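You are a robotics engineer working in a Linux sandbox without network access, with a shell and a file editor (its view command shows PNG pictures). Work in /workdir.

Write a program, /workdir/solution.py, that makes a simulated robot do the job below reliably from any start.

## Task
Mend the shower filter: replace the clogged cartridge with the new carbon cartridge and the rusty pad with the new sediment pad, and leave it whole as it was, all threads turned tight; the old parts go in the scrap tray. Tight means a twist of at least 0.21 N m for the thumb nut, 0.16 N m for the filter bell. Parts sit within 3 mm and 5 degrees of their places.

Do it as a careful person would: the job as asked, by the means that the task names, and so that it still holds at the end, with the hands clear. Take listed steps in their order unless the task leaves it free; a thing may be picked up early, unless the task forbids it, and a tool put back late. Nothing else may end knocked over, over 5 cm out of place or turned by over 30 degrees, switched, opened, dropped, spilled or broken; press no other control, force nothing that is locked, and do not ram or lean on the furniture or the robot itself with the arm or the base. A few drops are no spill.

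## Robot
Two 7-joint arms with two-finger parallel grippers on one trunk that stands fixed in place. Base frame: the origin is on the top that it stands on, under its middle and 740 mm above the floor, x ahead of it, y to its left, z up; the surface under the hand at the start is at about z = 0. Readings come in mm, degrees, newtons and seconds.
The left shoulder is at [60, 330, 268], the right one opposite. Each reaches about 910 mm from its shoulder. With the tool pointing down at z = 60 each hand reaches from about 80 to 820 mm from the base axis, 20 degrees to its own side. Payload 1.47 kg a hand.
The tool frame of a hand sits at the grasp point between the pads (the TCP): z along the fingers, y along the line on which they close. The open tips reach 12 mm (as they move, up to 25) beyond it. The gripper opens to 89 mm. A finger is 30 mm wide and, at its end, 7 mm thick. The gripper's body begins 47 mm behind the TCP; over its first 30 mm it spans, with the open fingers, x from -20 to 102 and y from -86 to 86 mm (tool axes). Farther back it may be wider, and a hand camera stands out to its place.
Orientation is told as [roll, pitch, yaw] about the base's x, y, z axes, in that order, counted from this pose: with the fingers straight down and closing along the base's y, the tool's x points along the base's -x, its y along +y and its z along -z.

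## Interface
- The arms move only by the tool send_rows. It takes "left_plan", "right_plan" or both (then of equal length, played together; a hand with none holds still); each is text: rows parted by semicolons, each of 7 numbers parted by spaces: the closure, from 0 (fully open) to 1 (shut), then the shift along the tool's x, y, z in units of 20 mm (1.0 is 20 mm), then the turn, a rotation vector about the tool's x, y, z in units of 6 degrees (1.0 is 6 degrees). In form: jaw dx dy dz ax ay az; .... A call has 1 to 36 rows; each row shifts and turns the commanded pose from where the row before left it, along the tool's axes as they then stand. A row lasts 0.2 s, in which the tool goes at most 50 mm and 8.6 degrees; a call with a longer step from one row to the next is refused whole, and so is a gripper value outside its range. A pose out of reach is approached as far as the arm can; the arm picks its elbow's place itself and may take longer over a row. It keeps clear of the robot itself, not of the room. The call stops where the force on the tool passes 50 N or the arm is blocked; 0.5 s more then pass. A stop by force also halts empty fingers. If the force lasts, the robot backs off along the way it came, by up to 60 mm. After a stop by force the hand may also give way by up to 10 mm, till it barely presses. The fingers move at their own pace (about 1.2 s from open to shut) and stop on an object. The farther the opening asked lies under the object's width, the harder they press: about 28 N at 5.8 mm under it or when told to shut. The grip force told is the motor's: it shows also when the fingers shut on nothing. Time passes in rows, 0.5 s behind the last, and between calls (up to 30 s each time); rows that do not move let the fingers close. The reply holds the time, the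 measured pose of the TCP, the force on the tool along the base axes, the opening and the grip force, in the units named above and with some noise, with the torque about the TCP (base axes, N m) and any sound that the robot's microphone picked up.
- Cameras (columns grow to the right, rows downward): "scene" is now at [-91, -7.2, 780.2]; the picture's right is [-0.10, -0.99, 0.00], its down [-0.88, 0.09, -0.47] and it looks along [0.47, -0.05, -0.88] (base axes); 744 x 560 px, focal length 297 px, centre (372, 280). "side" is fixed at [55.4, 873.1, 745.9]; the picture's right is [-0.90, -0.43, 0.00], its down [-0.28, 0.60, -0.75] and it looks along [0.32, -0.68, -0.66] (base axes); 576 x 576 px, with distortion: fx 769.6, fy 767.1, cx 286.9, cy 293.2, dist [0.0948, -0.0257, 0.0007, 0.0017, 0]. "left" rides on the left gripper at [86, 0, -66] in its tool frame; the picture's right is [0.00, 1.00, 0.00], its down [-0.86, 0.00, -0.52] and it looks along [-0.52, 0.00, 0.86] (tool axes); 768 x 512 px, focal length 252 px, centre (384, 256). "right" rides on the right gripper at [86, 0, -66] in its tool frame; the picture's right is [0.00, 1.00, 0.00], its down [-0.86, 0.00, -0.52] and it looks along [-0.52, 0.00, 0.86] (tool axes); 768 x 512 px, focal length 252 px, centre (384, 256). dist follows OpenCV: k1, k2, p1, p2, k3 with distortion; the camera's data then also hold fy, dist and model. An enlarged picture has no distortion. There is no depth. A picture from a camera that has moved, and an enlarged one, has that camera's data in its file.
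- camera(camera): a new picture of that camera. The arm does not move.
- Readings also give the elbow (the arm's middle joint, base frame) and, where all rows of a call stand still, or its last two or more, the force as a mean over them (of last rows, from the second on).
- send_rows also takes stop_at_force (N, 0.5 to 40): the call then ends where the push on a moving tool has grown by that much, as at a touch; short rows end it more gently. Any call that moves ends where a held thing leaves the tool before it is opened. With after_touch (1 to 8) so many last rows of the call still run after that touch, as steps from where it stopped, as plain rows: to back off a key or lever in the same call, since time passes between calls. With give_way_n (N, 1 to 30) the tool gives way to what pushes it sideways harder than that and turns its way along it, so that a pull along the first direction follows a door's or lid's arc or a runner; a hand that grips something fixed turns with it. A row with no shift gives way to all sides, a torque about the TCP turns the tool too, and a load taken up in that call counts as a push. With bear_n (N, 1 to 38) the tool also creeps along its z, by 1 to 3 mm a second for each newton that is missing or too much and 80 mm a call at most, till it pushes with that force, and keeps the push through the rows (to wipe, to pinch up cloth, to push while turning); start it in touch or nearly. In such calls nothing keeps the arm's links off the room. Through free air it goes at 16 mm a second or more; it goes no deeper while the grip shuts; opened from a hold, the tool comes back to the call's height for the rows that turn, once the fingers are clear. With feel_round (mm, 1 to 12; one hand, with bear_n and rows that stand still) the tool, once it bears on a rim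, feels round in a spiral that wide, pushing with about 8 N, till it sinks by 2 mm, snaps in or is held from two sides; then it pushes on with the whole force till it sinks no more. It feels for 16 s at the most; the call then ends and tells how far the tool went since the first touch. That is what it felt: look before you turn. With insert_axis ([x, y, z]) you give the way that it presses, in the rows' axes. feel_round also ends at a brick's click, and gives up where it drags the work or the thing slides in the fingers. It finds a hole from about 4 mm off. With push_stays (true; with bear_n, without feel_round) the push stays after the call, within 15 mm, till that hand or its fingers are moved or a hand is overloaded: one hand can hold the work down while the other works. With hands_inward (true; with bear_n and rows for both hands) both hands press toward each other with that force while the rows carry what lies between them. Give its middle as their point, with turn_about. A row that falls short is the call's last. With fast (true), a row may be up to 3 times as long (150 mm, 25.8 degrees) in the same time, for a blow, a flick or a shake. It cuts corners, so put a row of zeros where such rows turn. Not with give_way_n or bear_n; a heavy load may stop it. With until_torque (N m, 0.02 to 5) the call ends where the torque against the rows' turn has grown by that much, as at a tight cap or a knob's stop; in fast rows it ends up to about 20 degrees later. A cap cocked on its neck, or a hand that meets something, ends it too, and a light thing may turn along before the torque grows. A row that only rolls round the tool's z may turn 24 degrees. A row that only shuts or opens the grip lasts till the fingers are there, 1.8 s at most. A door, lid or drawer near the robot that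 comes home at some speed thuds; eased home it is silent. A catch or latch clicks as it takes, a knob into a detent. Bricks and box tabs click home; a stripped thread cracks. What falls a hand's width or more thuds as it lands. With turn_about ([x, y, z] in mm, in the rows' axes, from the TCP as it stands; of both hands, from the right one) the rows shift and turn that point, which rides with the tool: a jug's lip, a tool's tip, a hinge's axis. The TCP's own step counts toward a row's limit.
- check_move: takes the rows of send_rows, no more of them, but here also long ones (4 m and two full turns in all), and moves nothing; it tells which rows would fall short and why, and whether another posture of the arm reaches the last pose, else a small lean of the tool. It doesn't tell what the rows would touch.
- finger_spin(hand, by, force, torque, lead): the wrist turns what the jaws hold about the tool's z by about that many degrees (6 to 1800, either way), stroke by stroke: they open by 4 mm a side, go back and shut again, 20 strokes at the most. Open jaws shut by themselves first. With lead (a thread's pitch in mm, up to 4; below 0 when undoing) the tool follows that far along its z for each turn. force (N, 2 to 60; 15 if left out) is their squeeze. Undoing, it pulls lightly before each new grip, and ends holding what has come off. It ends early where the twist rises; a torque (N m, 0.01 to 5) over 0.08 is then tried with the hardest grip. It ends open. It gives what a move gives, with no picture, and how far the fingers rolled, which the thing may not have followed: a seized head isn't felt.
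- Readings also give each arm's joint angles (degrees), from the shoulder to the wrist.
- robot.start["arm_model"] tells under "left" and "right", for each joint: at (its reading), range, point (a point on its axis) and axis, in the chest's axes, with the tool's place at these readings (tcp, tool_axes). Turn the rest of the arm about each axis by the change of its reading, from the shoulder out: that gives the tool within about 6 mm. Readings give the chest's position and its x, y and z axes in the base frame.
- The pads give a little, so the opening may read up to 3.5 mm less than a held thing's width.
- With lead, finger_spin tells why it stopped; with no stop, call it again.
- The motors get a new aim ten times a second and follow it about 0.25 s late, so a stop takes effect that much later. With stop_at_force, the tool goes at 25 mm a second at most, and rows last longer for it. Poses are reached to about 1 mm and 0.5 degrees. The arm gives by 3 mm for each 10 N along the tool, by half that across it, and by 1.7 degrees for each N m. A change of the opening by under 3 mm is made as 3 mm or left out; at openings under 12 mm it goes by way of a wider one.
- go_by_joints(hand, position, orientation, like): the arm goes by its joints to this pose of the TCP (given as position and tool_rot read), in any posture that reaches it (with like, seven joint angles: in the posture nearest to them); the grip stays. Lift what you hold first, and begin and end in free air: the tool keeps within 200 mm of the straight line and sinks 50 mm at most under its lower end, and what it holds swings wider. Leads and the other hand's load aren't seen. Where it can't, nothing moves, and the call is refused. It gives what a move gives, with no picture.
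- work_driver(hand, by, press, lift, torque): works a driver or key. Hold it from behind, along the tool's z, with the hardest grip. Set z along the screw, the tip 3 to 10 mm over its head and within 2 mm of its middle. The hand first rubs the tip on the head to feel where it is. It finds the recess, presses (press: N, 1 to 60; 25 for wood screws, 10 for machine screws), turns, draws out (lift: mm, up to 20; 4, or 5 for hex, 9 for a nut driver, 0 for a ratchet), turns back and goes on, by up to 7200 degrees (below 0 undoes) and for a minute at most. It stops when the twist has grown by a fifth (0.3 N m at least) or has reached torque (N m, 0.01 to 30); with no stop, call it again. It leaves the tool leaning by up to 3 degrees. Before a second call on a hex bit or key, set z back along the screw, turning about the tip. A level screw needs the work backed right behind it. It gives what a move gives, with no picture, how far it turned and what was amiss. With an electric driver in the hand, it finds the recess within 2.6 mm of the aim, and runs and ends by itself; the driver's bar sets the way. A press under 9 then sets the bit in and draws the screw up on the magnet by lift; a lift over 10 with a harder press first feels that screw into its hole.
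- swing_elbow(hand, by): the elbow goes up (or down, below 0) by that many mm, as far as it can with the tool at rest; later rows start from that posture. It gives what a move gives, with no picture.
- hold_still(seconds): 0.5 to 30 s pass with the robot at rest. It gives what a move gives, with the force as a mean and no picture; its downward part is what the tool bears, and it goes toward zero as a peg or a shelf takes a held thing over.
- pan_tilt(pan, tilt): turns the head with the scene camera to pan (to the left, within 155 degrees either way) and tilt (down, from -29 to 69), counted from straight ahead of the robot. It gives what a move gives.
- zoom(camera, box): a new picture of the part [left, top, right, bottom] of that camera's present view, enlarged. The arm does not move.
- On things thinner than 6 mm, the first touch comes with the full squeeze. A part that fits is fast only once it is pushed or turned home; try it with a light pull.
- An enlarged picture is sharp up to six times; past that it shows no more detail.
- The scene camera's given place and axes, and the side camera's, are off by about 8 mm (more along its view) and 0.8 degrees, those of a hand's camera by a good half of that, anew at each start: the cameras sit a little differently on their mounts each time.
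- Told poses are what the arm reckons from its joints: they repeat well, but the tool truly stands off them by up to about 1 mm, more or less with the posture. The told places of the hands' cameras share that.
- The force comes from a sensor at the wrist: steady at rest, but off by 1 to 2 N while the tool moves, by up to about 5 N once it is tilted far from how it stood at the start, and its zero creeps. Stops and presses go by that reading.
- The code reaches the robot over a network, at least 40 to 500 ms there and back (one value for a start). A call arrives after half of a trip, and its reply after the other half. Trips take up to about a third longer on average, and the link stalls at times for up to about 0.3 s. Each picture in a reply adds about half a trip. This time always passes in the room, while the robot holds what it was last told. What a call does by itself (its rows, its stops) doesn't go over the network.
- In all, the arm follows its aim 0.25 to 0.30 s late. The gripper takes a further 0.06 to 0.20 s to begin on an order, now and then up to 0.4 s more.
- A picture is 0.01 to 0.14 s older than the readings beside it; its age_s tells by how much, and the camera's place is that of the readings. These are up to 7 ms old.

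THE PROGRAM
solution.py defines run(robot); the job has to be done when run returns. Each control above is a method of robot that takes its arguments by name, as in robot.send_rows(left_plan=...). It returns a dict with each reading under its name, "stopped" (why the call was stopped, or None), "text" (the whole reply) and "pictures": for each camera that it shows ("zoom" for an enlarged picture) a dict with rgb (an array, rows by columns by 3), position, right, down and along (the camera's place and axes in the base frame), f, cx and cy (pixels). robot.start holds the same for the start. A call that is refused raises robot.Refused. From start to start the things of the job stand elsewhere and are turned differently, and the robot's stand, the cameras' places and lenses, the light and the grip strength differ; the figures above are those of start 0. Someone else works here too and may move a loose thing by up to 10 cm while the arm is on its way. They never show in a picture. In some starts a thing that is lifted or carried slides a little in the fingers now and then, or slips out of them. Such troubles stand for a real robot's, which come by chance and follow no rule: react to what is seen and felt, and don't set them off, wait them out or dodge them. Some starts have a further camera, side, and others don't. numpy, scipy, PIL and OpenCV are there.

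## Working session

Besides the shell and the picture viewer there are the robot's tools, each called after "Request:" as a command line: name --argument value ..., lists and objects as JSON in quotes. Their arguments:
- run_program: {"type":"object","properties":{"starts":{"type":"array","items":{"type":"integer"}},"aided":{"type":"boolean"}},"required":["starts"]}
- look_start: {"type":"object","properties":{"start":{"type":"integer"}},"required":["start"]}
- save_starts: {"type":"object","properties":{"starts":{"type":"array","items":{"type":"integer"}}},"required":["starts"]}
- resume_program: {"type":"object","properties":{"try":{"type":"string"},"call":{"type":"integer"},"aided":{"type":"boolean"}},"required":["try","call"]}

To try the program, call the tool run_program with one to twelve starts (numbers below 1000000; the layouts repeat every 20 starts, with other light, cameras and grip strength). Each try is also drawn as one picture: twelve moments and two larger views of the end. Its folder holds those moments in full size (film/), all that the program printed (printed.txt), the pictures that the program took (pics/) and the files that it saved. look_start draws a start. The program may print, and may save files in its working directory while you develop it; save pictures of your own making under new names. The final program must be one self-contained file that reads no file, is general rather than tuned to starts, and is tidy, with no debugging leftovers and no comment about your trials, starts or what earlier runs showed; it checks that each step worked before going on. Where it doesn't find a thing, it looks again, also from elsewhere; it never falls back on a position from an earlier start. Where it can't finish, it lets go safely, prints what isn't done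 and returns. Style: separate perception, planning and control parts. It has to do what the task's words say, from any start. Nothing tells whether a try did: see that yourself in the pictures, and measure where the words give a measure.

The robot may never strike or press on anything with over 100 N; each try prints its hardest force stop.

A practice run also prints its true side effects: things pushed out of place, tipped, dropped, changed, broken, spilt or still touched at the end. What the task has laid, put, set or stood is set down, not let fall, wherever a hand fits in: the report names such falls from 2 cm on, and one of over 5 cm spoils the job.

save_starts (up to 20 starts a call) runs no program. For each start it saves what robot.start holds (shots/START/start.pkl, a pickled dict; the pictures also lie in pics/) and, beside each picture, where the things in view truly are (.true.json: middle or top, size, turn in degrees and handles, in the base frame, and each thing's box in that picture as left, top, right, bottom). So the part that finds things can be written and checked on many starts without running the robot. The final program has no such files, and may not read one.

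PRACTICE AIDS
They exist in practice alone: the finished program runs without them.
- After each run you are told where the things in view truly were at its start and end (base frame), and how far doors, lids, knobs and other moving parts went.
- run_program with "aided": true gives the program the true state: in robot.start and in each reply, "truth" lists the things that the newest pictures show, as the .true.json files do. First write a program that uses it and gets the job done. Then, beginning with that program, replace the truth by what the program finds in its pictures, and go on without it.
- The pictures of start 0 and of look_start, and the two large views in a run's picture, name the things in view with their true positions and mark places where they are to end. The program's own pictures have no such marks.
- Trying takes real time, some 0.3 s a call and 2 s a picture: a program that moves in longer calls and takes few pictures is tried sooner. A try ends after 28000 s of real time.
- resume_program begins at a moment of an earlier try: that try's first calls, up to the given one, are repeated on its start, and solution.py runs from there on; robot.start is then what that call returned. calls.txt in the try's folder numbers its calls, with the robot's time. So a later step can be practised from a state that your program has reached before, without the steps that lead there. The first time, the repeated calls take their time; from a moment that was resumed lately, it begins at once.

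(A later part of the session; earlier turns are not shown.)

Request:
run_program --starts '[230,231,232,233,234,235,236,237,238,239]' --aided false

```text
start 230: the program ran to its end; ended at 956 s after 657 calls; force stops 0; side effects: none; picture: runs/053_start230/film.png
truly, at the start (base frame, mm): filter head middle [165.0, -15.0, 64.0], turned -65.0 degrees; new carbon cartridge middle [252.0, 279.0, 29.0], turned -113.0 degrees; mineral ring middle [165.0, -15.0, 96.0], turned -65.0 degrees; new sediment pad middle [299.0, 184.0, 13.0], turned 112.0 degrees; thumb nut middle [165.0, -15.0, 123.0], turned -65.0 degrees; filter bell middle [165.0, -15.0, 102.0], turned -65.0 degrees; clogged cartridge middle [165.0, -15.0, 67.0], turned -65.0 degrees; rusty pad middle [165.0, -15.0, 110.0], turned -65.0 degrees; scrap top [239.0, -189.0, 4.0], turned -86.0 degrees; folded blue t-shirt middle [417.0, -425.0, 31.0], turned -89.0 degrees; folded blue t-shirt middle [427.0, -420.0, 10.0], turned -91.0 degrees; scrap tray middle [239.0, -189.0, 15.0], turned -86.0 degrees; yellow t-shirt middle [420.0, -96.0, 28.0], its own corners (two of the hem, then the upper outer ends) [[357.0, -78.0, 2.0], [386.0, -165.0, 2.0], [416.0, -192.0, 1.0], [376.0, -14.0, 1.0]], the middle of its top edge [520.0, -117.0, 2.0], 20% lying open; spares board middle [248.0, 196.0, 4.0], turned -86.0 degrees; shower filter leaflet middle [446.0, 330.0, 133.0], turned -89.0 degrees; iron heat dial middle [770.0, -125.0, 218.0], turned to 0.0 degrees (shut 0.0, open 270.0)
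truly, at the end (base frame, mm): filter head middle [165.0, -15.0, 64.0], turned -64.0 degrees; new carbon cartridge middle [165.0, -16.0, 67.0], turned -172.0 degrees; mineral ring middle [165.0, -15.0, 96.0], turned -44.0 degrees; new sediment pad middle [165.0, -15.0, 110.0], turned 177.0 degrees; thumb nut middle [165.0, -15.0, 123.0], turned -78.0 degrees; filter bell middle [165.0, -15.0, 102.0], turned 31.0 degrees; clogged cartridge middle [241.0, -225.0, 25.0], turned -66.0 degrees; rusty pad middle [237.0, -154.0, 10.0], turned -48.0 degrees; scrap top [239.0, -189.0, 4.0], turned -86.0 degrees; yellow t-shirt middle [420.0, -96.0, 28.0], its own corners (two of the hem, then the upper outer ends) [[357.0, -78.0, 2.0], [386.0, -165.0, 2.0], [416.0, -192.0, 1.0], [376.0, -14.0, 1.0]], the middle of its top edge [520.0, -117.0, 2.0], 20% lying open; scrap tray middle [239.0, -189.0, 15.0], turned -86.0 degrees; spares board middle [248.0, 196.0, 4.0], turned -86.0 degrees
truly, parts that move: iron heat dial turns from 0 (shut) to 270 (open) degrees: 0 at the start, 0 to 0 on the way, 0 at the end
The thumb nut is turned tight with 0.33 N m.
The filter bell is turned tight with 0.25 N m.
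The filter is mended and the old parts are in the scrap tray.

start 231: the program ran to its end; ended at 1003 s after 759 calls; force stops 0; side effects: none; picture: runs/053_start231/film.png
truly, at the start (base frame, mm): filter head middle [179.0, 179.0, 64.0], turned -116.0 degrees; new carbon cartridge middle [240.0, 452.0, 29.0], turned 90.0 degrees; mineral ring middle [179.0, 179.0, 96.0], turned -116.0 degrees; new sediment pad middle [321.0, 321.0, 11.0], turned 162.0 degrees; thumb nut middle [179.0, 179.0, 123.0], turned -116.0 degrees; filter bell middle [179.0, 179.0, 102.0], turned -116.0 degrees; clogged cartridge middle [179.0, 179.0, 67.0], turned -116.0 degrees; rusty pad middle [179.0, 179.0, 110.0], turned -116.0 degrees; scrap top [296.0, 8.0, 4.0], turned -89.0 degrees; shower filter leaflet middle [501.0, 540.0, 133.0], turned -90.0 degrees; yellow t-shirt middle [470.0, 104.0, 28.0], its own corners (two of the hem, then the upper outer ends) [[407.0, 122.0, 2.0], [436.0, 35.0, 2.0], [466.0, 8.0, 1.0], [426.0, 186.0, 1.0]], the middle of its top edge [570.0, 83.0, 2.0], 20% lying open; scrap tray middle [296.0, 8.0, 15.0], turned -89.0 degrees; spares board middle [263.0, 391.0, 4.0], turned -89.0 degrees; folded blue t-shirt middle [467.0, -225.0, 31.0], turned -89.0 degrees; folded blue t-shirt middle [477.0, -220.0, 10.0], turned -91.0 degrees; iron heat dial middle [820.0, 75.0, 218.0], turned to 0.0 degrees (shut 0.0, open 270.0)
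truly, at the end (base frame, mm): filter head middle [177.0, 178.0, 64.0], turned -118.0 degrees; new carbon cartridge middle [177.0, 178.0, 67.0], turned 8.0 degrees; mineral ring middle [177.0, 178.0, 96.0], turned -112.0 degrees; new sediment pad middle [176.0, 177.0, 110.0], turned 123.0 degrees; thumb nut middle [177.0, 178.0, 123.0], turned -78.0 degrees; filter bell middle [177.0, 178.0, 102.0], turned -80.0 degrees; clogged cartridge middle [293.0, 42.0, 25.0], turned -138.0 degrees; rusty pad middle [293.0, -27.0, 10.0], turned 168.0 degrees; scrap top [296.0, 8.0, 4.0], turned -89.0 degrees; scrap tray middle [296.0, 8.0, 15.0], turned -89.0 degrees
truly, parts that move: iron heat dial turns from 0 (shut) to 270 (open) degrees: 0 at the start, 0 to 0 on the way, 0 at the end
The thumb nut is turned tight with 0.33 N m.
The filter bell is turned tight with 0.25 N m.
The filter is mended and the old parts are in the scrap tray.

start 232: the program ran to its end; ended at 1038 s after 701 calls; force stops 1, the hardest at 50 N; side effects: none; picture: runs/053_start232/film.png
truly, at the start (base frame, mm): filter head middle [161.0, -35.0, 64.0], turned -76.0 degrees; new carbon cartridge middle [167.0, 240.0, 27.0], turned 35.0 degrees; mineral ring middle [161.0, -35.0, 96.0], turned -76.0 degrees; new sediment pad middle [213.0, 104.0, 14.0], turned -130.0 degrees; thumb nut middle [161.0, -35.0, 123.0], turned -76.0 degrees; filter bell middle [161.0, -35.0, 102.0], turned -76.0 degrees; clogged cartridge middle [161.0, -35.0, 67.0], turned -76.0 degrees; rusty pad middle [161.0, -35.0, 110.0], turned -76.0 degrees; scrap top [184.0, -208.0, 4.0], turned -98.0 degrees; iron heat dial middle [720.0, -175.0, 218.0], turned to 0.0 degrees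 (shut 0.0, open 270.0); iron middle [720.0, -190.0, 215.0], turned 90.0 degrees; yellow t-shirt middle [370.0, -146.0, 28.0], its own corners (two of the hem, then the upper outer ends) [[307.0, -128.0, 2.0], [336.0, -215.0, 2.0], [366.0, -242.0, 1.0], [326.0, -64.0, 1.0]], the middle of its top edge [470.0, -167.0, 2.0], 20% lying open; ironing board middle [720.0, -500.0, -301.0], turned 90.0 degrees; shower filter leaflet middle [376.0, 299.0, 133.0], turned -95.0 degrees; folded blue t-shirt middle [367.0, -475.0, 31.0], turned -89.0 degrees; creased napkin middle [718.0, -598.0, 140.0], its own corners [[874.0, -758.0, 140.0], [868.0, -455.0, 141.0], [581.0, -449.0, 141.0], [587.0, -752.0, 140.0]], 100% lying open
truly, at the end (base frame, mm): filter head middle [160.0, -35.0, 64.0], turned -77.0 degrees; new carbon cartridge middle [160.0, -35.0, 67.0], turned -24.0 degrees; mineral ring middle [160.0, -35.0, 96.0], turned -24.0 degrees; new sediment pad middle [160.0, -35.0, 110.0], turned -130.0 degrees; thumb nut middle [160.0, -35.0, 123.0], turned -43.0 degrees; filter bell middle [160.0, -35.0, 102.0], turned -12.0 degrees; clogged cartridge middle [178.0, -243.0, 25.0], turned -140.0 degrees; rusty pad middle [190.0, -173.0, 10.0], turned -73.0 degrees; scrap top [184.0, -208.0, 4.0], turned -98.0 degrees; spares board middle [189.0, 146.0, 4.0], turned -88.0 degrees; yellow t-shirt middle [370.0, -146.0, 28.0], its own corners (two of the hem, then the upper outer ends) [[307.0, -128.0, 2.0], [336.0, -215.0, 2.0], [366.0, -242.0, 1.0], [326.0, -64.0, 1.0]], the middle of its top edge [470.0, -167.0, 2.0], 20% lying open; folded blue t-shirt middle [367.0, -475.0, 31.0], turned -89.0 degrees; scrap tray middle [184.0, -208.0, 15.0], turned -98.0 degrees
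truly, parts that move: iron heat dial turns from 0 (shut) to 270 (open) degrees: 0 at the start, 0 to 0 on the way, 0 at the end
Trouble: the hand was stopped as it turned.
The thumb nut is turned tight with 0.33 N m.
The filter bell is turned tight with 0.27 N m.
The filter is mended and the old parts are in the scrap tray.

start 233: the program ran to its end; ended at 1028 s after 648 calls; force stops 0; side effects: none; picture: runs/053_start233/film.png
truly, at the start (base frame, mm): filter head middle [131.0, 68.0, 64.0], turned -86.0 degrees; new carbon cartridge middle [246.0, 341.0, 26.0], turned 136.0 degrees; mineral ring middle [131.0, 68.0, 96.0], turned -86.0 degrees; new sediment pad middle [140.0, 193.0, 13.0], turned -19.0 degrees; thumb nut middle [131.0, 68.0, 123.0], turned -86.0 degrees; filter bell middle [131.0, 68.0, 102.0], turned -86.0 degrees; clogged cartridge middle [131.0, 68.0, 67.0], turned -86.0 degrees; rusty pad middle [131.0, 68.0, 110.0], turned -86.0 degrees; scrap top [189.0, -124.0, 4.0], turned -105.0 degrees; yellow t-shirt middle [370.0, -46.0, 28.0], its own corners (two of the hem, then the upper outer ends) [[307.0, -28.0, 2.0], [336.0, -115.0, 2.0], [366.0, -142.0, 1.0], [326.0, 36.0, 1.0]], the middle of its top edge [470.0, -67.0, 2.0], 20% lying open; shower filter leaflet middle [410.0, 349.0, 133.0], turned -88.0 degrees; iron heat dial middle [720.0, -75.0, 218.0], turned to 0.0 degrees (shut 0.0, open 270.0); iron middle [720.0, -90.0, 215.0], turned 90.0 degrees; scrap tray middle [189.0, -124.0, 15.0], turned -105.0 degrees; spares board middle [190.0, 245.0, 4.0], turned -90.0 degrees; folded blue t-shirt middle [367.0, -375.0, 31.0], turned -89.0 degrees
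truly, at the end (base frame, mm): filter head middle [132.0, 68.0, 64.0], turned -88.0 degrees; new carbon cartridge middle [132.0, 69.0, 67.0], turned 83.0 degrees; mineral ring middle [132.0, 68.0, 96.0], turned -51.0 degrees; new sediment pad middle [132.0, 68.0, 110.0], turned -38.0 degrees; thumb nut middle [132.0, 68.0, 123.0], turned -68.0 degrees; filter bell middle [132.0, 68.0, 102.0], turned -37.0 degrees; clogged cartridge middle [199.0, -91.0, 25.0], turned -147.0 degrees; rusty pad middle [180.0, -158.0, 10.0], turned -89.0 degrees; scrap top [189.0, -124.0, 4.0], turned -105.0 degrees; yellow t-shirt middle [370.0, -46.0, 28.0], its own corners (two of the hem, then the upper outer ends) [[307.0, -28.0, 2.0], [336.0, -115.0, 2.0], [366.0, -142.0, 1.0], [326.0, 36.0, 1.0]], the middle of its top edge [470.0, -67.0, 2.0], 20% lying open; scrap tray middle [189.0, -124.0, 15.0], turned -105.0 degrees
truly, parts that move: iron heat dial turns from 0 (shut) to 270 (open) degrees: 0 at the start, 0 to 0 on the way, 0 at the end
The thumb nut is turned tight with 0.37 N m.
The filter bell is turned tight with 0.25 N m.
The filter is mended and the old parts are in the scrap tray.

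start 234: the program ran to its end; ended at 1006 s after 627 calls; force stops 0; side effects: none; picture: runs/053_start234/film.png
truly, at the start (base frame, mm): filter head middle [238.0, 82.0, 64.0], turned -83.0 degrees; new carbon cartridge middle [323.0, 370.0, 26.0], turned 175.0 degrees; mineral ring middle [238.0, 82.0, 96.0], turned -83.0 degrees; new sediment pad middle [313.0, 259.0, 14.0], turned 68.0 degrees; thumb nut middle [238.0, 82.0, 123.0], turned -83.0 degrees; filter bell middle [238.0, 82.0, 102.0], turned -83.0 degrees; clogged cartridge middle [238.0, 82.0, 67.0], turned -83.0 degrees; rusty pad middle [238.0, 82.0, 110.0], turned -83.0 degrees; scrap top [300.0, -95.0, 4.0], turned -92.0 degrees; yellow t-shirt middle [470.0, 4.0, 28.0], its own corners (two of the hem, then the upper outer ends) [[407.0, 22.0, 2.0], [436.0, -65.0, 2.0], [466.0, -92.0, 1.0], [426.0, 86.0, 1.0]], the middle of its top edge [570.0, -17.0, 2.0], 20% lying open; shower filter leaflet middle [508.0, 432.0, 133.0], turned -89.0 degrees; scrap tray middle [300.0, -95.0, 15.0], turned -92.0 degrees; spares board middle [285.0, 275.0, 4.0], turned -99.0 degrees; folded blue t-shirt middle [467.0, -325.0, 31.0], turned -89.0 degrees; folded blue t-shirt middle [477.0, -320.0, 10.0], turned -91.0 degrees; iron heat dial middle [820.0, -25.0, 218.0], turned to 0.0 degrees (shut 0.0, open 270.0)
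truly, at the end (base frame, mm): filter head middle [238.0, 81.0, 64.0], turned -85.0 degrees; new carbon cartridge middle [238.0, 82.0, 67.0], turned 110.0 degrees; mineral ring middle [238.0, 81.0, 96.0], turned -86.0 degrees; new sediment pad middle [238.0, 81.0, 110.0], turned 25.0 degrees; thumb nut middle [238.0, 81.0, 123.0], turned -54.0 degrees; filter bell middle [238.0, 81.0, 102.0], turned -32.0 degrees; clogged cartridge middle [301.0, -63.0, 25.0], turned -102.0 degrees; rusty pad middle [299.0, -130.0, 10.0], turned -143.0 degrees; scrap top [300.0, -95.0, 4.0], turned -92.0 degrees; scrap tray middle [300.0, -95.0, 15.0], turned -92.0 degrees; yellow t-shirt middle [470.0, 4.0, 28.0], its own corners (two of the hem, then the upper outer ends) [[407.0, 22.0, 2.0], [436.0, -65.0, 2.0], [466.0, -92.0, 1.0], [426.0, 86.0, 1.0]], the middle of its top edge [570.0, -17.0, 2.0], 20% lying open
truly, parts that move: iron heat dial turns from 0 (shut) to 270 (open) degrees: 0 at the start, 0 to 0 on the way, 0 at the end
The thumb nut is turned tight with 0.33 N m.
The filter bell is turned tight with 0.29 N m.
The filter is mended and the old parts are in the scrap tray.

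start 235: the program ran to its end; ended at 1161 s after 669 calls; force stops 0; side effects: none; picture: runs/053_start235/film.png
truly, at the start (base frame, mm): filter head middle [178.0, -25.0, 64.0], turned -101.0 degrees; new carbon cartridge middle [263.0, 129.0, 29.0], turned -102.0 degrees; mineral ring middle [178.0, -25.0, 96.0], turned -101.0 degrees; new sediment pad middle [347.0, 93.0, 12.0], turned 82.0 degrees; thumb nut middle [178.0, -25.0, 123.0], turned -101.0 degrees; filter bell middle [178.0, -25.0, 102.0], turned -101.0 degrees; clogged cartridge middle [178.0, -25.0, 67.0], turned -101.0 degrees; rusty pad middle [178.0, -25.0, 110.0], turned -101.0 degrees; scrap top [284.0, -193.0, 4.0], turned -85.0 degrees; shower filter leaflet middle [497.0, 274.0, 133.0], turned -87.0 degrees; spares board middle [292.0, 158.0, 4.0], turned -88.0 degrees; folded blue t-shirt middle [467.0, -475.0, 31.0], turned -89.0 degrees; yellow t-shirt middle [470.0, -146.0, 28.0], its own corners (two of the hem, then the upper outer ends) [[407.0, -128.0, 2.0], [436.0, -215.0, 2.0], [466.0, -242.0, 1.0], [426.0, -64.0, 1.0]], the middle of its top edge [570.0, -167.0, 2.0], 20% lying open; folded blue t-shirt middle [477.0, -471.0, 10.0], turned -91.0 degrees; scrap tray middle [284.0, -193.0, 15.0], turned -85.0 degrees
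truly, at the end (base frame, mm): filter head middle [179.0, -25.0, 64.0], turned -102.0 degrees; new carbon cartridge middle [179.0, -26.0, 67.0], turned -122.0 degrees; mineral ring middle [180.0, -25.0, 96.0], turned -48.0 degrees; new sediment pad middle [179.0, -25.0, 110.0], turned 142.0 degrees; thumb nut middle [179.0, -25.0, 123.0], turned 62.0 degrees; filter bell middle [179.0, -25.0, 102.0], turned -37.0 degrees; clogged cartridge middle [281.0, -158.0, 25.0], turned -142.0 degrees; rusty pad middle [287.0, -227.0, 10.0], turned -145.0 degrees; scrap top [284.0, -193.0, 4.0], turned -85.0 degrees; spares board middle [292.0, 158.0, 4.0], turned -88.0 degrees; scrap tray middle [284.0, -193.0, 15.0], turned -85.0 degrees
The thumb nut is turned tight with 0.37 N m.
The filter bell is turned tight with 0.28 N m.
The filter is mended and the old parts are in the scrap tray.

start 236: the program ran to its end; ended at 947 s after 648 calls; force stops 0; side effects: none; picture: runs/053_start236/film.png
truly, at the start (base frame, mm): filter head middle [228.0, 85.0, 64.0], turned -68.0 degrees; new carbon cartridge middle [228.0, 335.0, 26.0], turned -51.0 degrees; mineral ring middle [228.0, 85.0, 96.0], turned -68.0 degrees; new sediment pad middle [270.0, 219.0, 14.0], turned -143.0 degrees; thumb nut middle [228.0, 85.0, 123.0], turned -68.0 degrees; filter bell middle [228.0, 85.0, 102.0], turned -68.0 degrees; clogged cartridge middle [228.0, 85.0, 67.0], turned -68.0 degrees; rusty pad middle [228.0, 85.0, 110.0], turned -68.0 degrees; scrap top [280.0, -88.0, 4.0], turned -91.0 degrees; yellow t-shirt middle [470.0, 4.0, 28.0], its own corners (two of the hem, then the upper outer ends) [[407.0, 22.0, 2.0], [436.0, -65.0, 2.0], [466.0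, -92.0, 1.0], [426.0, 86.0, 1.0]], the middle of its top edge [570.0, -17.0, 2.0], 20% lying open; scrap tray middle [280.0, -88.0, 15.0], turned -91.0 degrees; shower filter leaflet middle [489.0, 404.0, 133.0], turned -96.0 degrees; spares board middle [281.0, 294.0, 4.0], turned -101.0 degrees; folded blue t-shirt middle [467.0, -325.0, 31.0], turned -89.0 degrees; folded blue t-shirt middle [477.0, -320.0, 10.0], turned -91.0 degrees; iron heat dial middle [820.0, -25.0, 218.0], turned to 0.0 degrees (shut 0.0, open 270.0)
truly, at the end (base frame, mm): filter head middle [230.0, 85.0, 64.0], turned -71.0 degrees; new carbon cartridge middle [230.0, 85.0, 67.0], turned -114.0 degrees; mineral ring middle [230.0, 86.0, 96.0], turned -73.0 degrees; new sediment pad middle [229.0, 85.0, 110.0], turned -163.0 degrees; thumb nut middle [230.0, 85.0, 123.0], turned -44.0 degrees; filter bell middle [230.0, 85.0, 102.0], turned -26.0 degrees; clogged cartridge middle [280.0, -55.0, 25.0], turned -88.0 degrees; rusty pad middle [281.0, -123.0, 10.0], turned -125.0 degrees; scrap top [280.0, -88.0, 4.0], turned -91.0 degrees; scrap tray middle [280.0, -88.0, 15.0], turned -91.0 degrees; yellow t-shirt middle [470.0, 4.0, 28.0], its own corners (two of the hem, then the upper outer ends) [[407.0, 22.0, 2.0], [436.0, -65.0, 2.0], [466.0, -92.0, 1.0], [426.0, 86.0, 1.0]], the middle of its top edge [570.0, -17.0, 2.0], 20% lying open
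truly, parts that move: iron heat dial turns from 0 (shut) to 270 (open) degrees: 0 at the start, 0 to 0 on the way, 0 at the end
The thumb nut is turned tight with 0.32 N m.
The filter bell is turned tight with 0.26 N m.
The filter is mended and the old parts are in the scrap tray.

start 237: the program ran to its end; ended at 988 s after 689 calls; force stops 0; side effects: none; picture: runs/053_start237/film.png
truly, at the start (base frame, mm): filter head middle [178.0, 7.0, 64.0], turned -116.0 degrees; new carbon cartridge middle [181.0, 260.0, 26.0], turned 81.0 degrees; mineral ring middle [178.0, 7.0, 96.0], turned -116.0 degrees; new sediment pad middle [207.0, 130.0, 14.0], turned 27.0 degrees; thumb nut middle [178.0, 7.0, 123.0], turned -116.0 degrees; filter bell middle [178.0, 7.0, 102.0], turned -116.0 degrees; clogged cartridge middle [178.0, 7.0, 67.0], turned -116.0 degrees; rusty pad middle [178.0, 7.0, 110.0], turned -116.0 degrees; scrap top [241.0, -181.0, 4.0], turned -95.0 degrees; shower filter leaflet middle [450.0, 308.0, 133.0], turned -88.0 degrees; yellow t-shirt middle [420.0, -96.0, 28.0], its own corners (two of the hem, then the upper outer ends) [[357.0, -78.0, 2.0], [386.0, -165.0, 2.0], [416.0, -192.0, 1.0], [376.0, -14.0, 1.0]], the middle of its top edge [520.0, -117.0, 2.0], 20% lying open; spares board middle [240.0, 195.0, 4.0], turned -90.0 degrees; scrap tray middle [241.0, -181.0, 15.0], turned -95.0 degrees; folded blue t-shirt middle [417.0, -425.0, 31.0], turned -89.0 degrees; folded blue t-shirt middle [427.0, -421.0, 10.0], turned -91.0 degrees; iron heat dial middle [770.0, -125.0, 218.0], turned to 0.0 degrees (shut 0.0, open 270.0)
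truly, at the end (base frame, mm): filter head middle [179.0, 7.0, 64.0], turned -112.0 degrees; new carbon cartridge middle [179.0, 7.0, 67.0], turned -40.0 degrees; mineral ring middle [178.0, 7.0, 96.0], turned -136.0 degrees; new sediment pad middle [178.0, 7.0, 110.0], turned 8.0 degrees; thumb nut middle [179.0, 7.0, 123.0], turned -135.0 degrees; filter bell middle [179.0, 7.0, 102.0], turned -40.0 degrees; clogged cartridge middle [243.0, -148.0, 25.0], turned -134.0 degrees; rusty pad middle [239.0, -216.0, 10.0], turned -156.0 degrees; scrap top [241.0, -181.0, 4.0], turned -95.0 degrees; scrap tray middle [241.0, -181.0, 15.0], turned -95.0 degrees; yellow t-shirt middle [420.0, -96.0, 28.0], its own corners (two of the hem, then the upper outer ends) [[357.0, -78.0, 2.0], [386.0, -165.0, 2.0], [416.0, -192.0, 1.0], [376.0, -14.0, 1.0]], the middle of its top edge [520.0, -117.0, 2.0], 20% lying open; spares board middle [240.0, 195.0, 4.0], turned -90.0 degrees
truly, parts that move: iron heat dial turns from 0 (shut) to 270 (open) degrees: 0 at the start, 0 to 0 on the way, 0 at the end
Trouble: the thumb nut left the fingers.
The thumb nut is turned tight with 0.53 N m.
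The filter bell is turned tight with 0.25 N m.
The filter is mended and the old parts are in the scrap tray.

start 238: the program ran to its end; ended at 1201 s after 733 calls; force stops 0; side effects: none; picture: runs/053_start238/film.png
truly, at the start (base frame, mm): filter head middle [276.0, 101.0, 64.0], turned -90.0 degrees; new carbon cartridge middle [290.0, 374.0, 29.0], turned 66.0 degrees; mineral ring middle [276.0, 101.0, 96.0], turned -90.0 degrees; new sediment pad middle [255.0, 292.0, 14.0], turned -42.0 degrees; thumb nut middle [276.0, 101.0, 123.0], turned -90.0 degrees; filter bell middle [276.0, 101.0, 102.0], turned -90.0 degrees; clogged cartridge middle [276.0, 101.0, 67.0], turned -90.0 degrees; rusty pad middle [276.0, 101.0, 110.0], turned -90.0 degrees; scrap top [282.0, -87.0, 4.0], turned -107.0 degrees; yellow t-shirt middle [470.0, 4.0, 28.0], its own corners (two of the hem, then the upper outer ends) [[407.0, 22.0, 2.0], [436.0, -65.0, 2.0], [466.0, -92.0, 1.0], [426.0, 86.0, 1.0]], the middle of its top edge [570.0, -17.0, 2.0], 20% lying open; scrap tray middle [282.0, -87.0, 15.0], turned -107.0 degrees; shower filter leaflet middle [485.0, 448.0, 133.0], turned -91.0 degrees; spares board middle [286.0, 306.0, 4.0], turned -119.0 degrees; folded blue t-shirt middle [467.0, -325.0, 31.0], turned -89.0 degrees; folded blue t-shirt middle [477.0, -320.0, 10.0], turned -91.0 degrees; iron heat dial middle [820.0, -25.0, 218.0], turned to 0.0 degrees (shut 0.0, open 270.0)
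truly, at the end (base frame, mm): filter head middle [276.0, 102.0, 64.0], turned -94.0 degrees; new carbon cartridge middle [276.0, 102.0, 67.0], turned 4.0 degrees; mineral ring middle [276.0, 102.0, 96.0], turned -16.0 degrees; new sediment pad middle [276.0, 102.0, 110.0], turned -84.0 degrees; thumb nut middle [276.0, 102.0, 123.0], turned 46.0 degrees; filter bell middle [276.0, 102.0, 102.0], turned -75.0 degrees; clogged cartridge middle [294.0, -47.0, 25.0], turned -173.0 degrees; rusty pad middle [273.0, -121.0, 10.0], turned -174.0 degrees; scrap top [282.0, -87.0, 4.0], turned -107.0 degrees; scrap tray middle [282.0, -87.0, 15.0], turned -107.0 degrees; yellow t-shirt middle [470.0, 4.0, 28.0], its own corners (two of the hem, then the upper outer ends) [[407.0, 22.0, 2.0], [436.0, -65.0, 2.0], [466.0, -92.0, 1.0], [426.0, 86.0, 1.0]], the middle of its top edge [570.0, -17.0, 2.0], 20% lying open
truly, parts that move: iron heat dial turns from 0 (shut) to 270 (open) degrees: 0 at the start, 0 to 0 on the way, 0 at the end
The thumb nut is turned tight with 0.36 N m.
Trouble: the filter bell is not where it was expected.
The filter bell is turned tight with 0.25 N m.
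The filter is mended and the old parts are in the scrap tray.

start 239: the program ran to its end; ended at 982 s after 659 calls; force stops 0; side effects: none; picture: runs/053_start239/film.png
truly, at the start (base frame, mm): filter head middle [173.0, 15.0, 64.0], turned -129.0 degrees; new carbon cartridge middle [192.0, 276.0, 29.0], turned 10.0 degrees; mineral ring middle [173.0, 15.0, 96.0], turned -129.0 degrees; new sediment pad middle [173.0, 158.0, 14.0], turned -17.0 degrees; thumb nut middle [173.0, 15.0, 123.0], turned -129.0 degrees; filter bell middle [173.0, 15.0, 102.0], turned -129.0 degrees; clogged cartridge middle [173.0, 15.0, 67.0], turned -129.0 degrees; rusty pad middle [173.0, 15.0, 110.0], turned -129.0 degrees; scrap top [186.0, -168.0, 4.0], turned -90.0 degrees; yellow t-shirt middle [370.0, -96.0, 28.0], its own corners (two of the hem, then the upper outer ends) [[307.0, -78.0, 2.0], [336.0, -165.0, 2.0], [366.0, -192.0, 1.0], [326.0, -14.0, 1.0]], the middle of its top edge [470.0, -117.0, 2.0], 20% lying open; shower filter leaflet middle [392.0, 349.0, 133.0], turned -96.0 degrees; scrap tray middle [186.0, -168.0, 15.0], turned -90.0 degrees; iron heat dial middle [720.0, -125.0, 218.0], turned to 0.0 degrees (shut 0.0, open 270.0); iron middle [720.0, -140.0, 215.0], turned 90.0 degrees; spares board middle [194.0, 204.0, 4.0], turned -91.0 degrees; folded blue t-shirt middle [367.0, -425.0, 31.0], turned -89.0 degrees
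truly, at the end (base frame, mm): filter head middle [170.0, 15.0, 64.0], turned -132.0 degrees; new carbon cartridge middle [170.0, 15.0, 67.0], turned -32.0 degrees; mineral ring middle [170.0, 16.0, 96.0], turned -129.0 degrees; new sediment pad middle [170.0, 15.0, 110.0], turned -39.0 degrees; thumb nut middle [170.0, 15.0, 123.0], turned -105.0 degrees; filter bell middle [170.0, 15.0, 102.0], turned -87.0 degrees; clogged cartridge middle [184.0, -203.0, 25.0], turned -152.0 degrees; rusty pad middle [185.0, -134.0, 10.0], turned -126.0 degrees; scrap top [186.0, -167.0, 4.0], turned -90.0 degrees; yellow t-shirt middle [370.0, -96.0, 28.0], its own corners (two of the hem, then the upper outer ends) [[307.0, -78.0, 2.0], [336.0, -165.0, 2.0], [366.0, -192.0, 1.0], [326.0, -14.0, 1.0]], the middle of its top edge [470.0, -117.0, 2.0], 20% lying open; scrap tray middle [186.0, -167.0, 15.0], turned -90.0 degrees; spares board middle [194.0, 204.0, 4.0], turned -91.0 degrees
truly, parts that move: iron heat dial turns from 0 (shut) to 270 (open) degrees: 0 at the start, 0 to 0 on the way, 0 at the end
Trouble: the filter bell left the fingers.
The thumb nut is turned tight with 0.32 N m.
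The filter bell is turned tight with 0.26 N m.
The filter is mended and the old parts are in the scrap tray.
```

View /workdir/runs/053_start239/film.png

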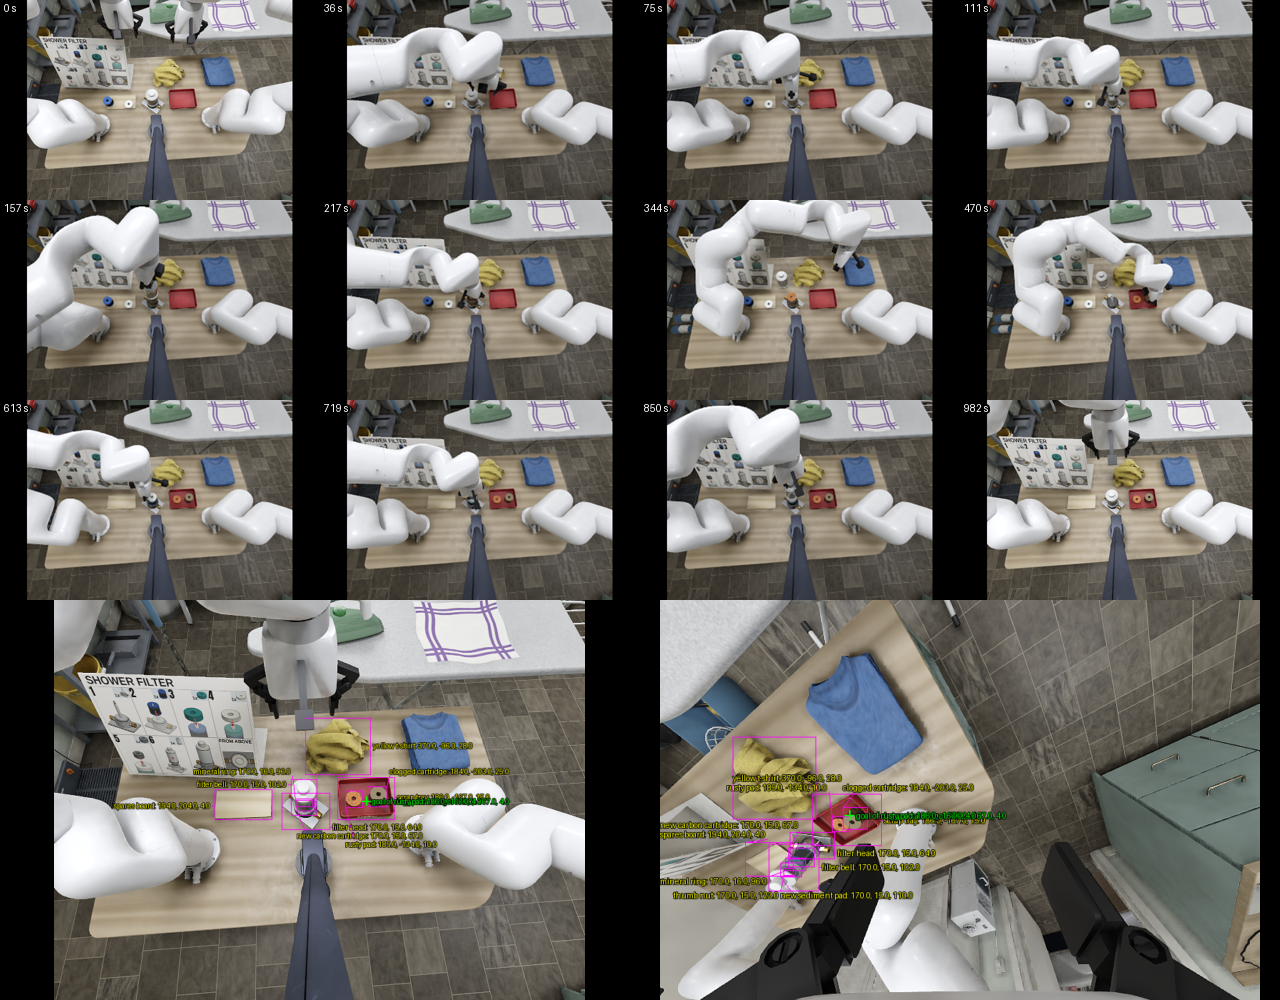

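```bash
cd /workdir && cat src/e_control.py && ls runs/053_start232 && grep -n -i "stop" runs/053_start232/calls.txt | head -20; head -5 runs/053_start232/calls.txt
```

```text
# =============================================================================
# Control
# =============================================================================


class Mishap(Exception):
    """A step did not work; it can be tried again."""


class OutOfReach(Mishap):
    """The arm at work cannot get there."""


class Arm:
    """One arm with its gripper and camera."""

    MOST_ROWS = 36
    GIVE = 0.3    # mm for each newton along the tool
    PARKED = ([250, 600, 440], 30, [40, -55, -42, 101, -39, 120, 20])
    READY = ([300, 100, 400], -44, [44, -20, 0, 108, 0, 91, 0])

    def __init__(self, robot, hand):
        self.robot, self.hand = robot, hand
        self.closure = 0.0
        self.load = self.hold = None    # the part in the fingers, and its pose in the tool's axes
        self.width = 0.0                # of what they were last shut on
        self.mount = self.wood = None
        self.camera = self.picture = None
        self.read(robot.start)

    # ---- readings

    def call(self, control, **arguments):
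        try:
            return getattr(self.robot, control)(**arguments)
        except self.robot.Refused as refusal:
            raise Mishap(f"the robot refused: {refusal}") from refusal

    def read(self, reply):
        def reading(name):
            return reply[f"{self.hand}_{name}"]

        rotation = Rotation.from_euler("xyz", reading("tool_rot"), degrees=True)
        self.pose = Pose(reading("position"), rotation.as_matrix() @ TOOL_DOWN)
        self.opening = reading("grip_width")
        self.push = reading("contact_force")[2]
        self.torque = reading("ft_torque")[2]

    @property
    def load_pose(self):
        return self.pose @ self.hold

    def is_holding(self):
        return -4.5 < self.opening - self.width < 4

    def look(self):
        """The camera's whole picture."""
        self.send([Pose()])
        self.picture = self.call("camera", camera=self.hand)["pictures"][self.hand]
        self.camera = self.pose.inverse() @ picture_pose(self.picture)
        view = View(self.picture, self.mount or Pose(), self.wood)
        self.wood = view.wood
        return view

    def zoom(self, points, margin):
        """An enlarged picture of the points and so many mm round them."""
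        size = np.array(self.picture["rgb"].shape[1::-1])
        local = (self.pose @ self.camera @ (self.mount or Pose())).local(np.atleast_2d(points))
        scales = self.picture["f"] / np.maximum(local[:, 2:], 20)
        pixels = [self.picture["cx"], self.picture["cy"]] + local[:, :2] * scales
        low, high = (pixels - margin * scales).min(0), (pixels + margin * scales).max(0)
        box = size * np.clip(max((high - low) / size), 1 / 6, 1)
        corner = np.clip((low + high - box) / 2, 0, size - box)
        edges = [int(edge) for edge in (*corner, *(corner + box))]
        reply = self.call("zoom", camera=self.hand, box=edges)
        return View(reply["pictures"]["zoom"], self.mount or Pose(), self.wood)

    # ---- rows

    def plan(self, steps):
        rows = ([self.closure, *(step.p / 20), *(turn_vector(step.R) / 6)] for step in steps)
        return {f"{self.hand}_plan": ";".join(" ".join(f"{v:.4f}" for v in row) for row in rows)}

    def steps(self, poses):
        return [before.inverse() @ after for before, after in zip([self.pose] + poses, poses)]

    def send(self, steps, **options):
        """Play steps in the tool's axes; True if the robot stopped them."""
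        for first in range(0, len(steps), self.MOST_ROWS):
            reply = self.call("send_rows", **self.plan(steps[first:first + self.MOST_ROWS]),
                              **options)
            self.read(reply)
            if self.load and not self.is_holding():
                raise Mishap(f"the {self.load.name} left the fingers")
            if reply["stopped"]:
                return True
            if any("out of reach" in key for key in reply):
                raise OutOfReach("the arm fell short")
        return False

    def reaches(self, poses):
        """How many of the poses the arm would reach, one after the other."""
        reply = self.call("check_move", **self.plan(self.steps(poses)))
        short = re.search(r"\d+", reply.get(f"{self.hand} hand would fall short", ""))
        return int(short.group()) - 1 if short else len(poses)

    def can_follow(self, corners):
        poses = [pose for start, end in zip([self.pose] + corners, corners)
                 for pose in path(self.hand, start, end, stride=400, twist=60)]
        return self.reaches(poses) == len(poses)

    # ---- moves

    def move(self, end):
        """A move through free air."""
        if are_close(self.pose, end, 2, 1):
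            return
        if self.send(self.steps(path(self.hand, self.pose, end))):
            raise Mishap("the hand was stopped on its way")

    def feel_to(self, end, stride=5.0, force=4.0):
        """A slow move that ends at a touch; True if it did."""
        return self.send(self.steps(path(self.hand, self.pose, end, stride)), stop_at_force=force)

    def settle(self, end):
        """Take out what a move has left of its error, and come to rest."""
        for _ in range(3):
            if are_close(self.pose, end, 0.6, 0.35):
                break
            self.send(self.steps(path(self.hand, self.pose, end)) + [Pose()])

    def ease_down(self, height):
        """Press the load down, giving way and then feeling round; True once it is this low."""
        for manner in ({"give_way_n": 1}, {"feel_round": 3}):
            self.send([Pose()] * 20, bear_n=8, **manner)
            if self.load_pose.p[2] <= height:
                return True
        return False

    def roll(self, degrees, step=23.0, **options):
        """Roll about the tool's z; True if the robot stopped it."""
        count = math.ceil(abs(degrees) / step)
        return self.send([Pose(R=turn(UP * degrees / count))] * count, **options)

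    def roll_to(self, end):
        degrees = roll_of(self.hand, self.pose) - roll_of(self.hand, end)
        if abs(degrees) > 5 and self.roll(degrees):
            raise Mishap("the hand was stopped as it turned")
        self.settle(end)

    def go_by_joints(self, posture):
        (x, y, z), facing, joints = posture
        side = SIDE[self.hand]
        self.read(self.call("go_by_joints", hand=self.hand, position=[x, side * y, z],
                            orientation=[0, 0, wrap(side * facing - 180)], like=joints))

    def rise(self, height, force=None):
        """Go up, by feel if a force is given; where the arm falls short, inward as well."""
        for inward in (0, 50):
            end = self.pose.moved(inward * heading(bearing(MIDDLE - self.pose.p)))
            with contextlib.suppress(OutOfReach):
                if self.pose.p[2] > height - 2:
                    return
                if not force and not inward:
                    self.move(end.at_height(height))
                elif self.feel_to(end.at_height(height), force=force or 4):
                    raise Mishap("the hand is held back on its way up")

    # ---- fingers

    def open(self, width):
        self.load = self.hold = None
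        closure = max(1 - width / FULL_OPENING, 0)
        if closure != self.closure:
            self.closure = closure
            self.send([Pose()])

    def grip(self, part, pose):
        """Shut the fingers on the part that stands at this pose."""
        self.width = grip_width(part, pose)
        self.closure = 1 - (self.width - SQUEEZE) / FULL_OPENING
        self.send([Pose()])
        if not self.is_holding():
            raise Mishap(f"the fingers missed the {part.name}")
        self.load, self.hold = part, hold_of(part, self.pose, pose)

    # ---- threads

    def pulls_free(self):
        """Whether the held part comes along with a light pull, once any push is taken off."""
        start = self.pose.p[2]
        self.send([Pose(-UP * self.GIVE * np.clip(self.push, 0, 8))])
        for _ in range(3):
            if self.send([Pose(-UP)] * 5, stop_at_force=4):
                break
            if self.pose.p[2] > start + 3.5:
                return True
        return False

    def spin(self, degrees, step, **options):
        """Roll along a thread, with a light push so that the loose head does not rock."""
        return self.roll(degrees, step, bear_n=4, give_way_n=1, **options)

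    def press_and_roll(self, degrees):
        """Roll slowly against a tight thread, with a push that holds the head in its place."""
        self.roll(degrees, step=2, bear_n=8, give_way_n=2)

    def tighten(self, least, zero):
        """Creep on till the twist is far or long over the least; give the most that lasted."""
        readings, lasting = [0.0, 0.0], []
        for _ in range(18):
            self.press_and_roll(3)
            readings.append(self.torque - zero)
            lasting.append(np.median(readings[-3:]))
            if lasting[-1] > 1.5 * least or sum(twist > least for twist in lasting) == 7:
                break
        return max(lasting)


calls.txt
film
film.png
pics
printed.txt
solution.py
1 1.3 s send_rows
2 2.6 s send_rows
3 7.0 s go_by_joints
4 10.6 s go_by_joints
5 10.8 s check_move
```

```bash
cd /workdir && cat runs/053_start232/printed.txt; ls runs/053_start232/pics | tr '\n' ' ' | head -c 2500; echo; grep -n "go_by_joints\| camera" runs/053_start232/calls.txt | head -40
```

```text
Trouble: the hand was stopped as it turned.
The thumb nut is turned tight with 0.33 N m.
The filter bell is turned tight with 0.27 N m.
The filter is mended and the old parts are in the scrap tray.
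000_left.json 000_left.png 000_right.json 000_right.png 000_scene.json 000_scene.png 000_side.json 000_side.png 013_left.json 013_left.png 014_zoom.json 014_zoom.png 021_zoom.json 021_zoom.png 026_zoom.json 026_zoom.png 033_zoom.json 033_zoom.png 039_zoom.json 039_zoom.png 046_zoom.json 046_zoom.png 049_zoom.json 049_zoom.png 056_zoom.json 056_zoom.png 065_left.json 065_left.png 066_zoom.json 066_zoom.png 067_zoom.json 067_zoom.png 069_zoom.json 069_zoom.png 079_zoom.json 079_zoom.png 093_zoom.json 093_zoom.png 104_zoom.json 104_zoom.png 114_zoom.json 114_zoom.png 125_zoom.json 125_zoom.png 137_zoom.json 137_zoom.png 154_zoom.json 154_zoom.png 161_zoom.json 161_zoom.png 168_zoom.json 168_zoom.png 181_zoom.json 181_zoom.png 199_left.json 199_left.png 200_zoom.json 200_zoom.png 201_zoom.json 201_zoom.png 202_zoom.json 202_zoom.png 203_zoom.json 203_zoom.png 208_zoom.json 208_zoom.png 226_zoom.json 226_zoom.png 235_zoom.json 235_zoom.png 244_zoom.json 244_zoom.png 256_zoom.json 256_zoom.png 266_zoom.json 266_zoom.png 272_zoom.json 272_zoom.png 281_zoom.json 281_zoom.png 288_zoom.json 288_zoom.png 296_zoom.json 296_zoom.png 309_zoom.json 309_zoom.png 316_zoom.json 316_zoom.png 325_zoom.json 325_zoom.png 344_zoom.json 344_zoom.png 345_zoom.json 345_zoom.png 352_zoom.json 352_zoom.png 366_zoom.json 366_zoom.png 381_zoom.json 381_zoom.png 387_zoom.json 387_zoom.png 396_zoom.json 396_zoom.png 411_zoom.json 411_zoom.png 412_zoom.json 412_zoom.png 419_zoom.json 419_zoom.png 427_zoom.json 427_zoom.png 444_zoom.json 444_zoom.png 445_zoom.json 445_zoom.png 456_zoom.json 456_zoom.png 466_zoom.json 466_zoom.png 478_zoom.json 478_zoom.png 479_zoom.json 479_zoom.png 489_zoom.json 489_zoom.png 495_zoom.json 495_zoom.png 509_zoom.json 509_zoom.png 510_zoom.json 510_zoom.png 519_zoom.json 519_zoom.png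 529_zoom.json 529_zoom.png 545_zoom.json 545_zoom.png 546_zoom.json 546_zoom.png 565_zoom.json 565_zoom.png 573_zoom.json 573_zoom.png 581_zoom.json 581_zoom.png 590_zoom.json 590_zoom.png 598_zoom.json 598_zoom.png 609_zoom.json 609_zoom.png 622_zoom.json 622_zoom.png 635_zoom.json 635_zoom.png 645_zoom.json 645_zoom.png 662_zoom.json 662_zoom.png 668_zoom.json 668_zoom.png 680_zoom.json 680_zoom.png 681_zoom.json 681_zoom.png 702_zoom.json 702_zoom.png 713_zoom.json 713_zoom.png 723_zoom.json 723_zoom.png 732_zoom.json 732_zoom.png 748_zoom.json 748_zoom.png 756_left.json 756_left.png 757_zoom.json 757_zoom.png 758_zoom.json 758_zoom.png 759_zoom.json 759_zoom.png 
3:3 7.0 s go_by_joints
4:4 10.6 s go_by_joints
11:11 19.3 s camera
55:55 64.2 s camera
169:169 221.5 s camera
698:698 1036.8 s camera
```

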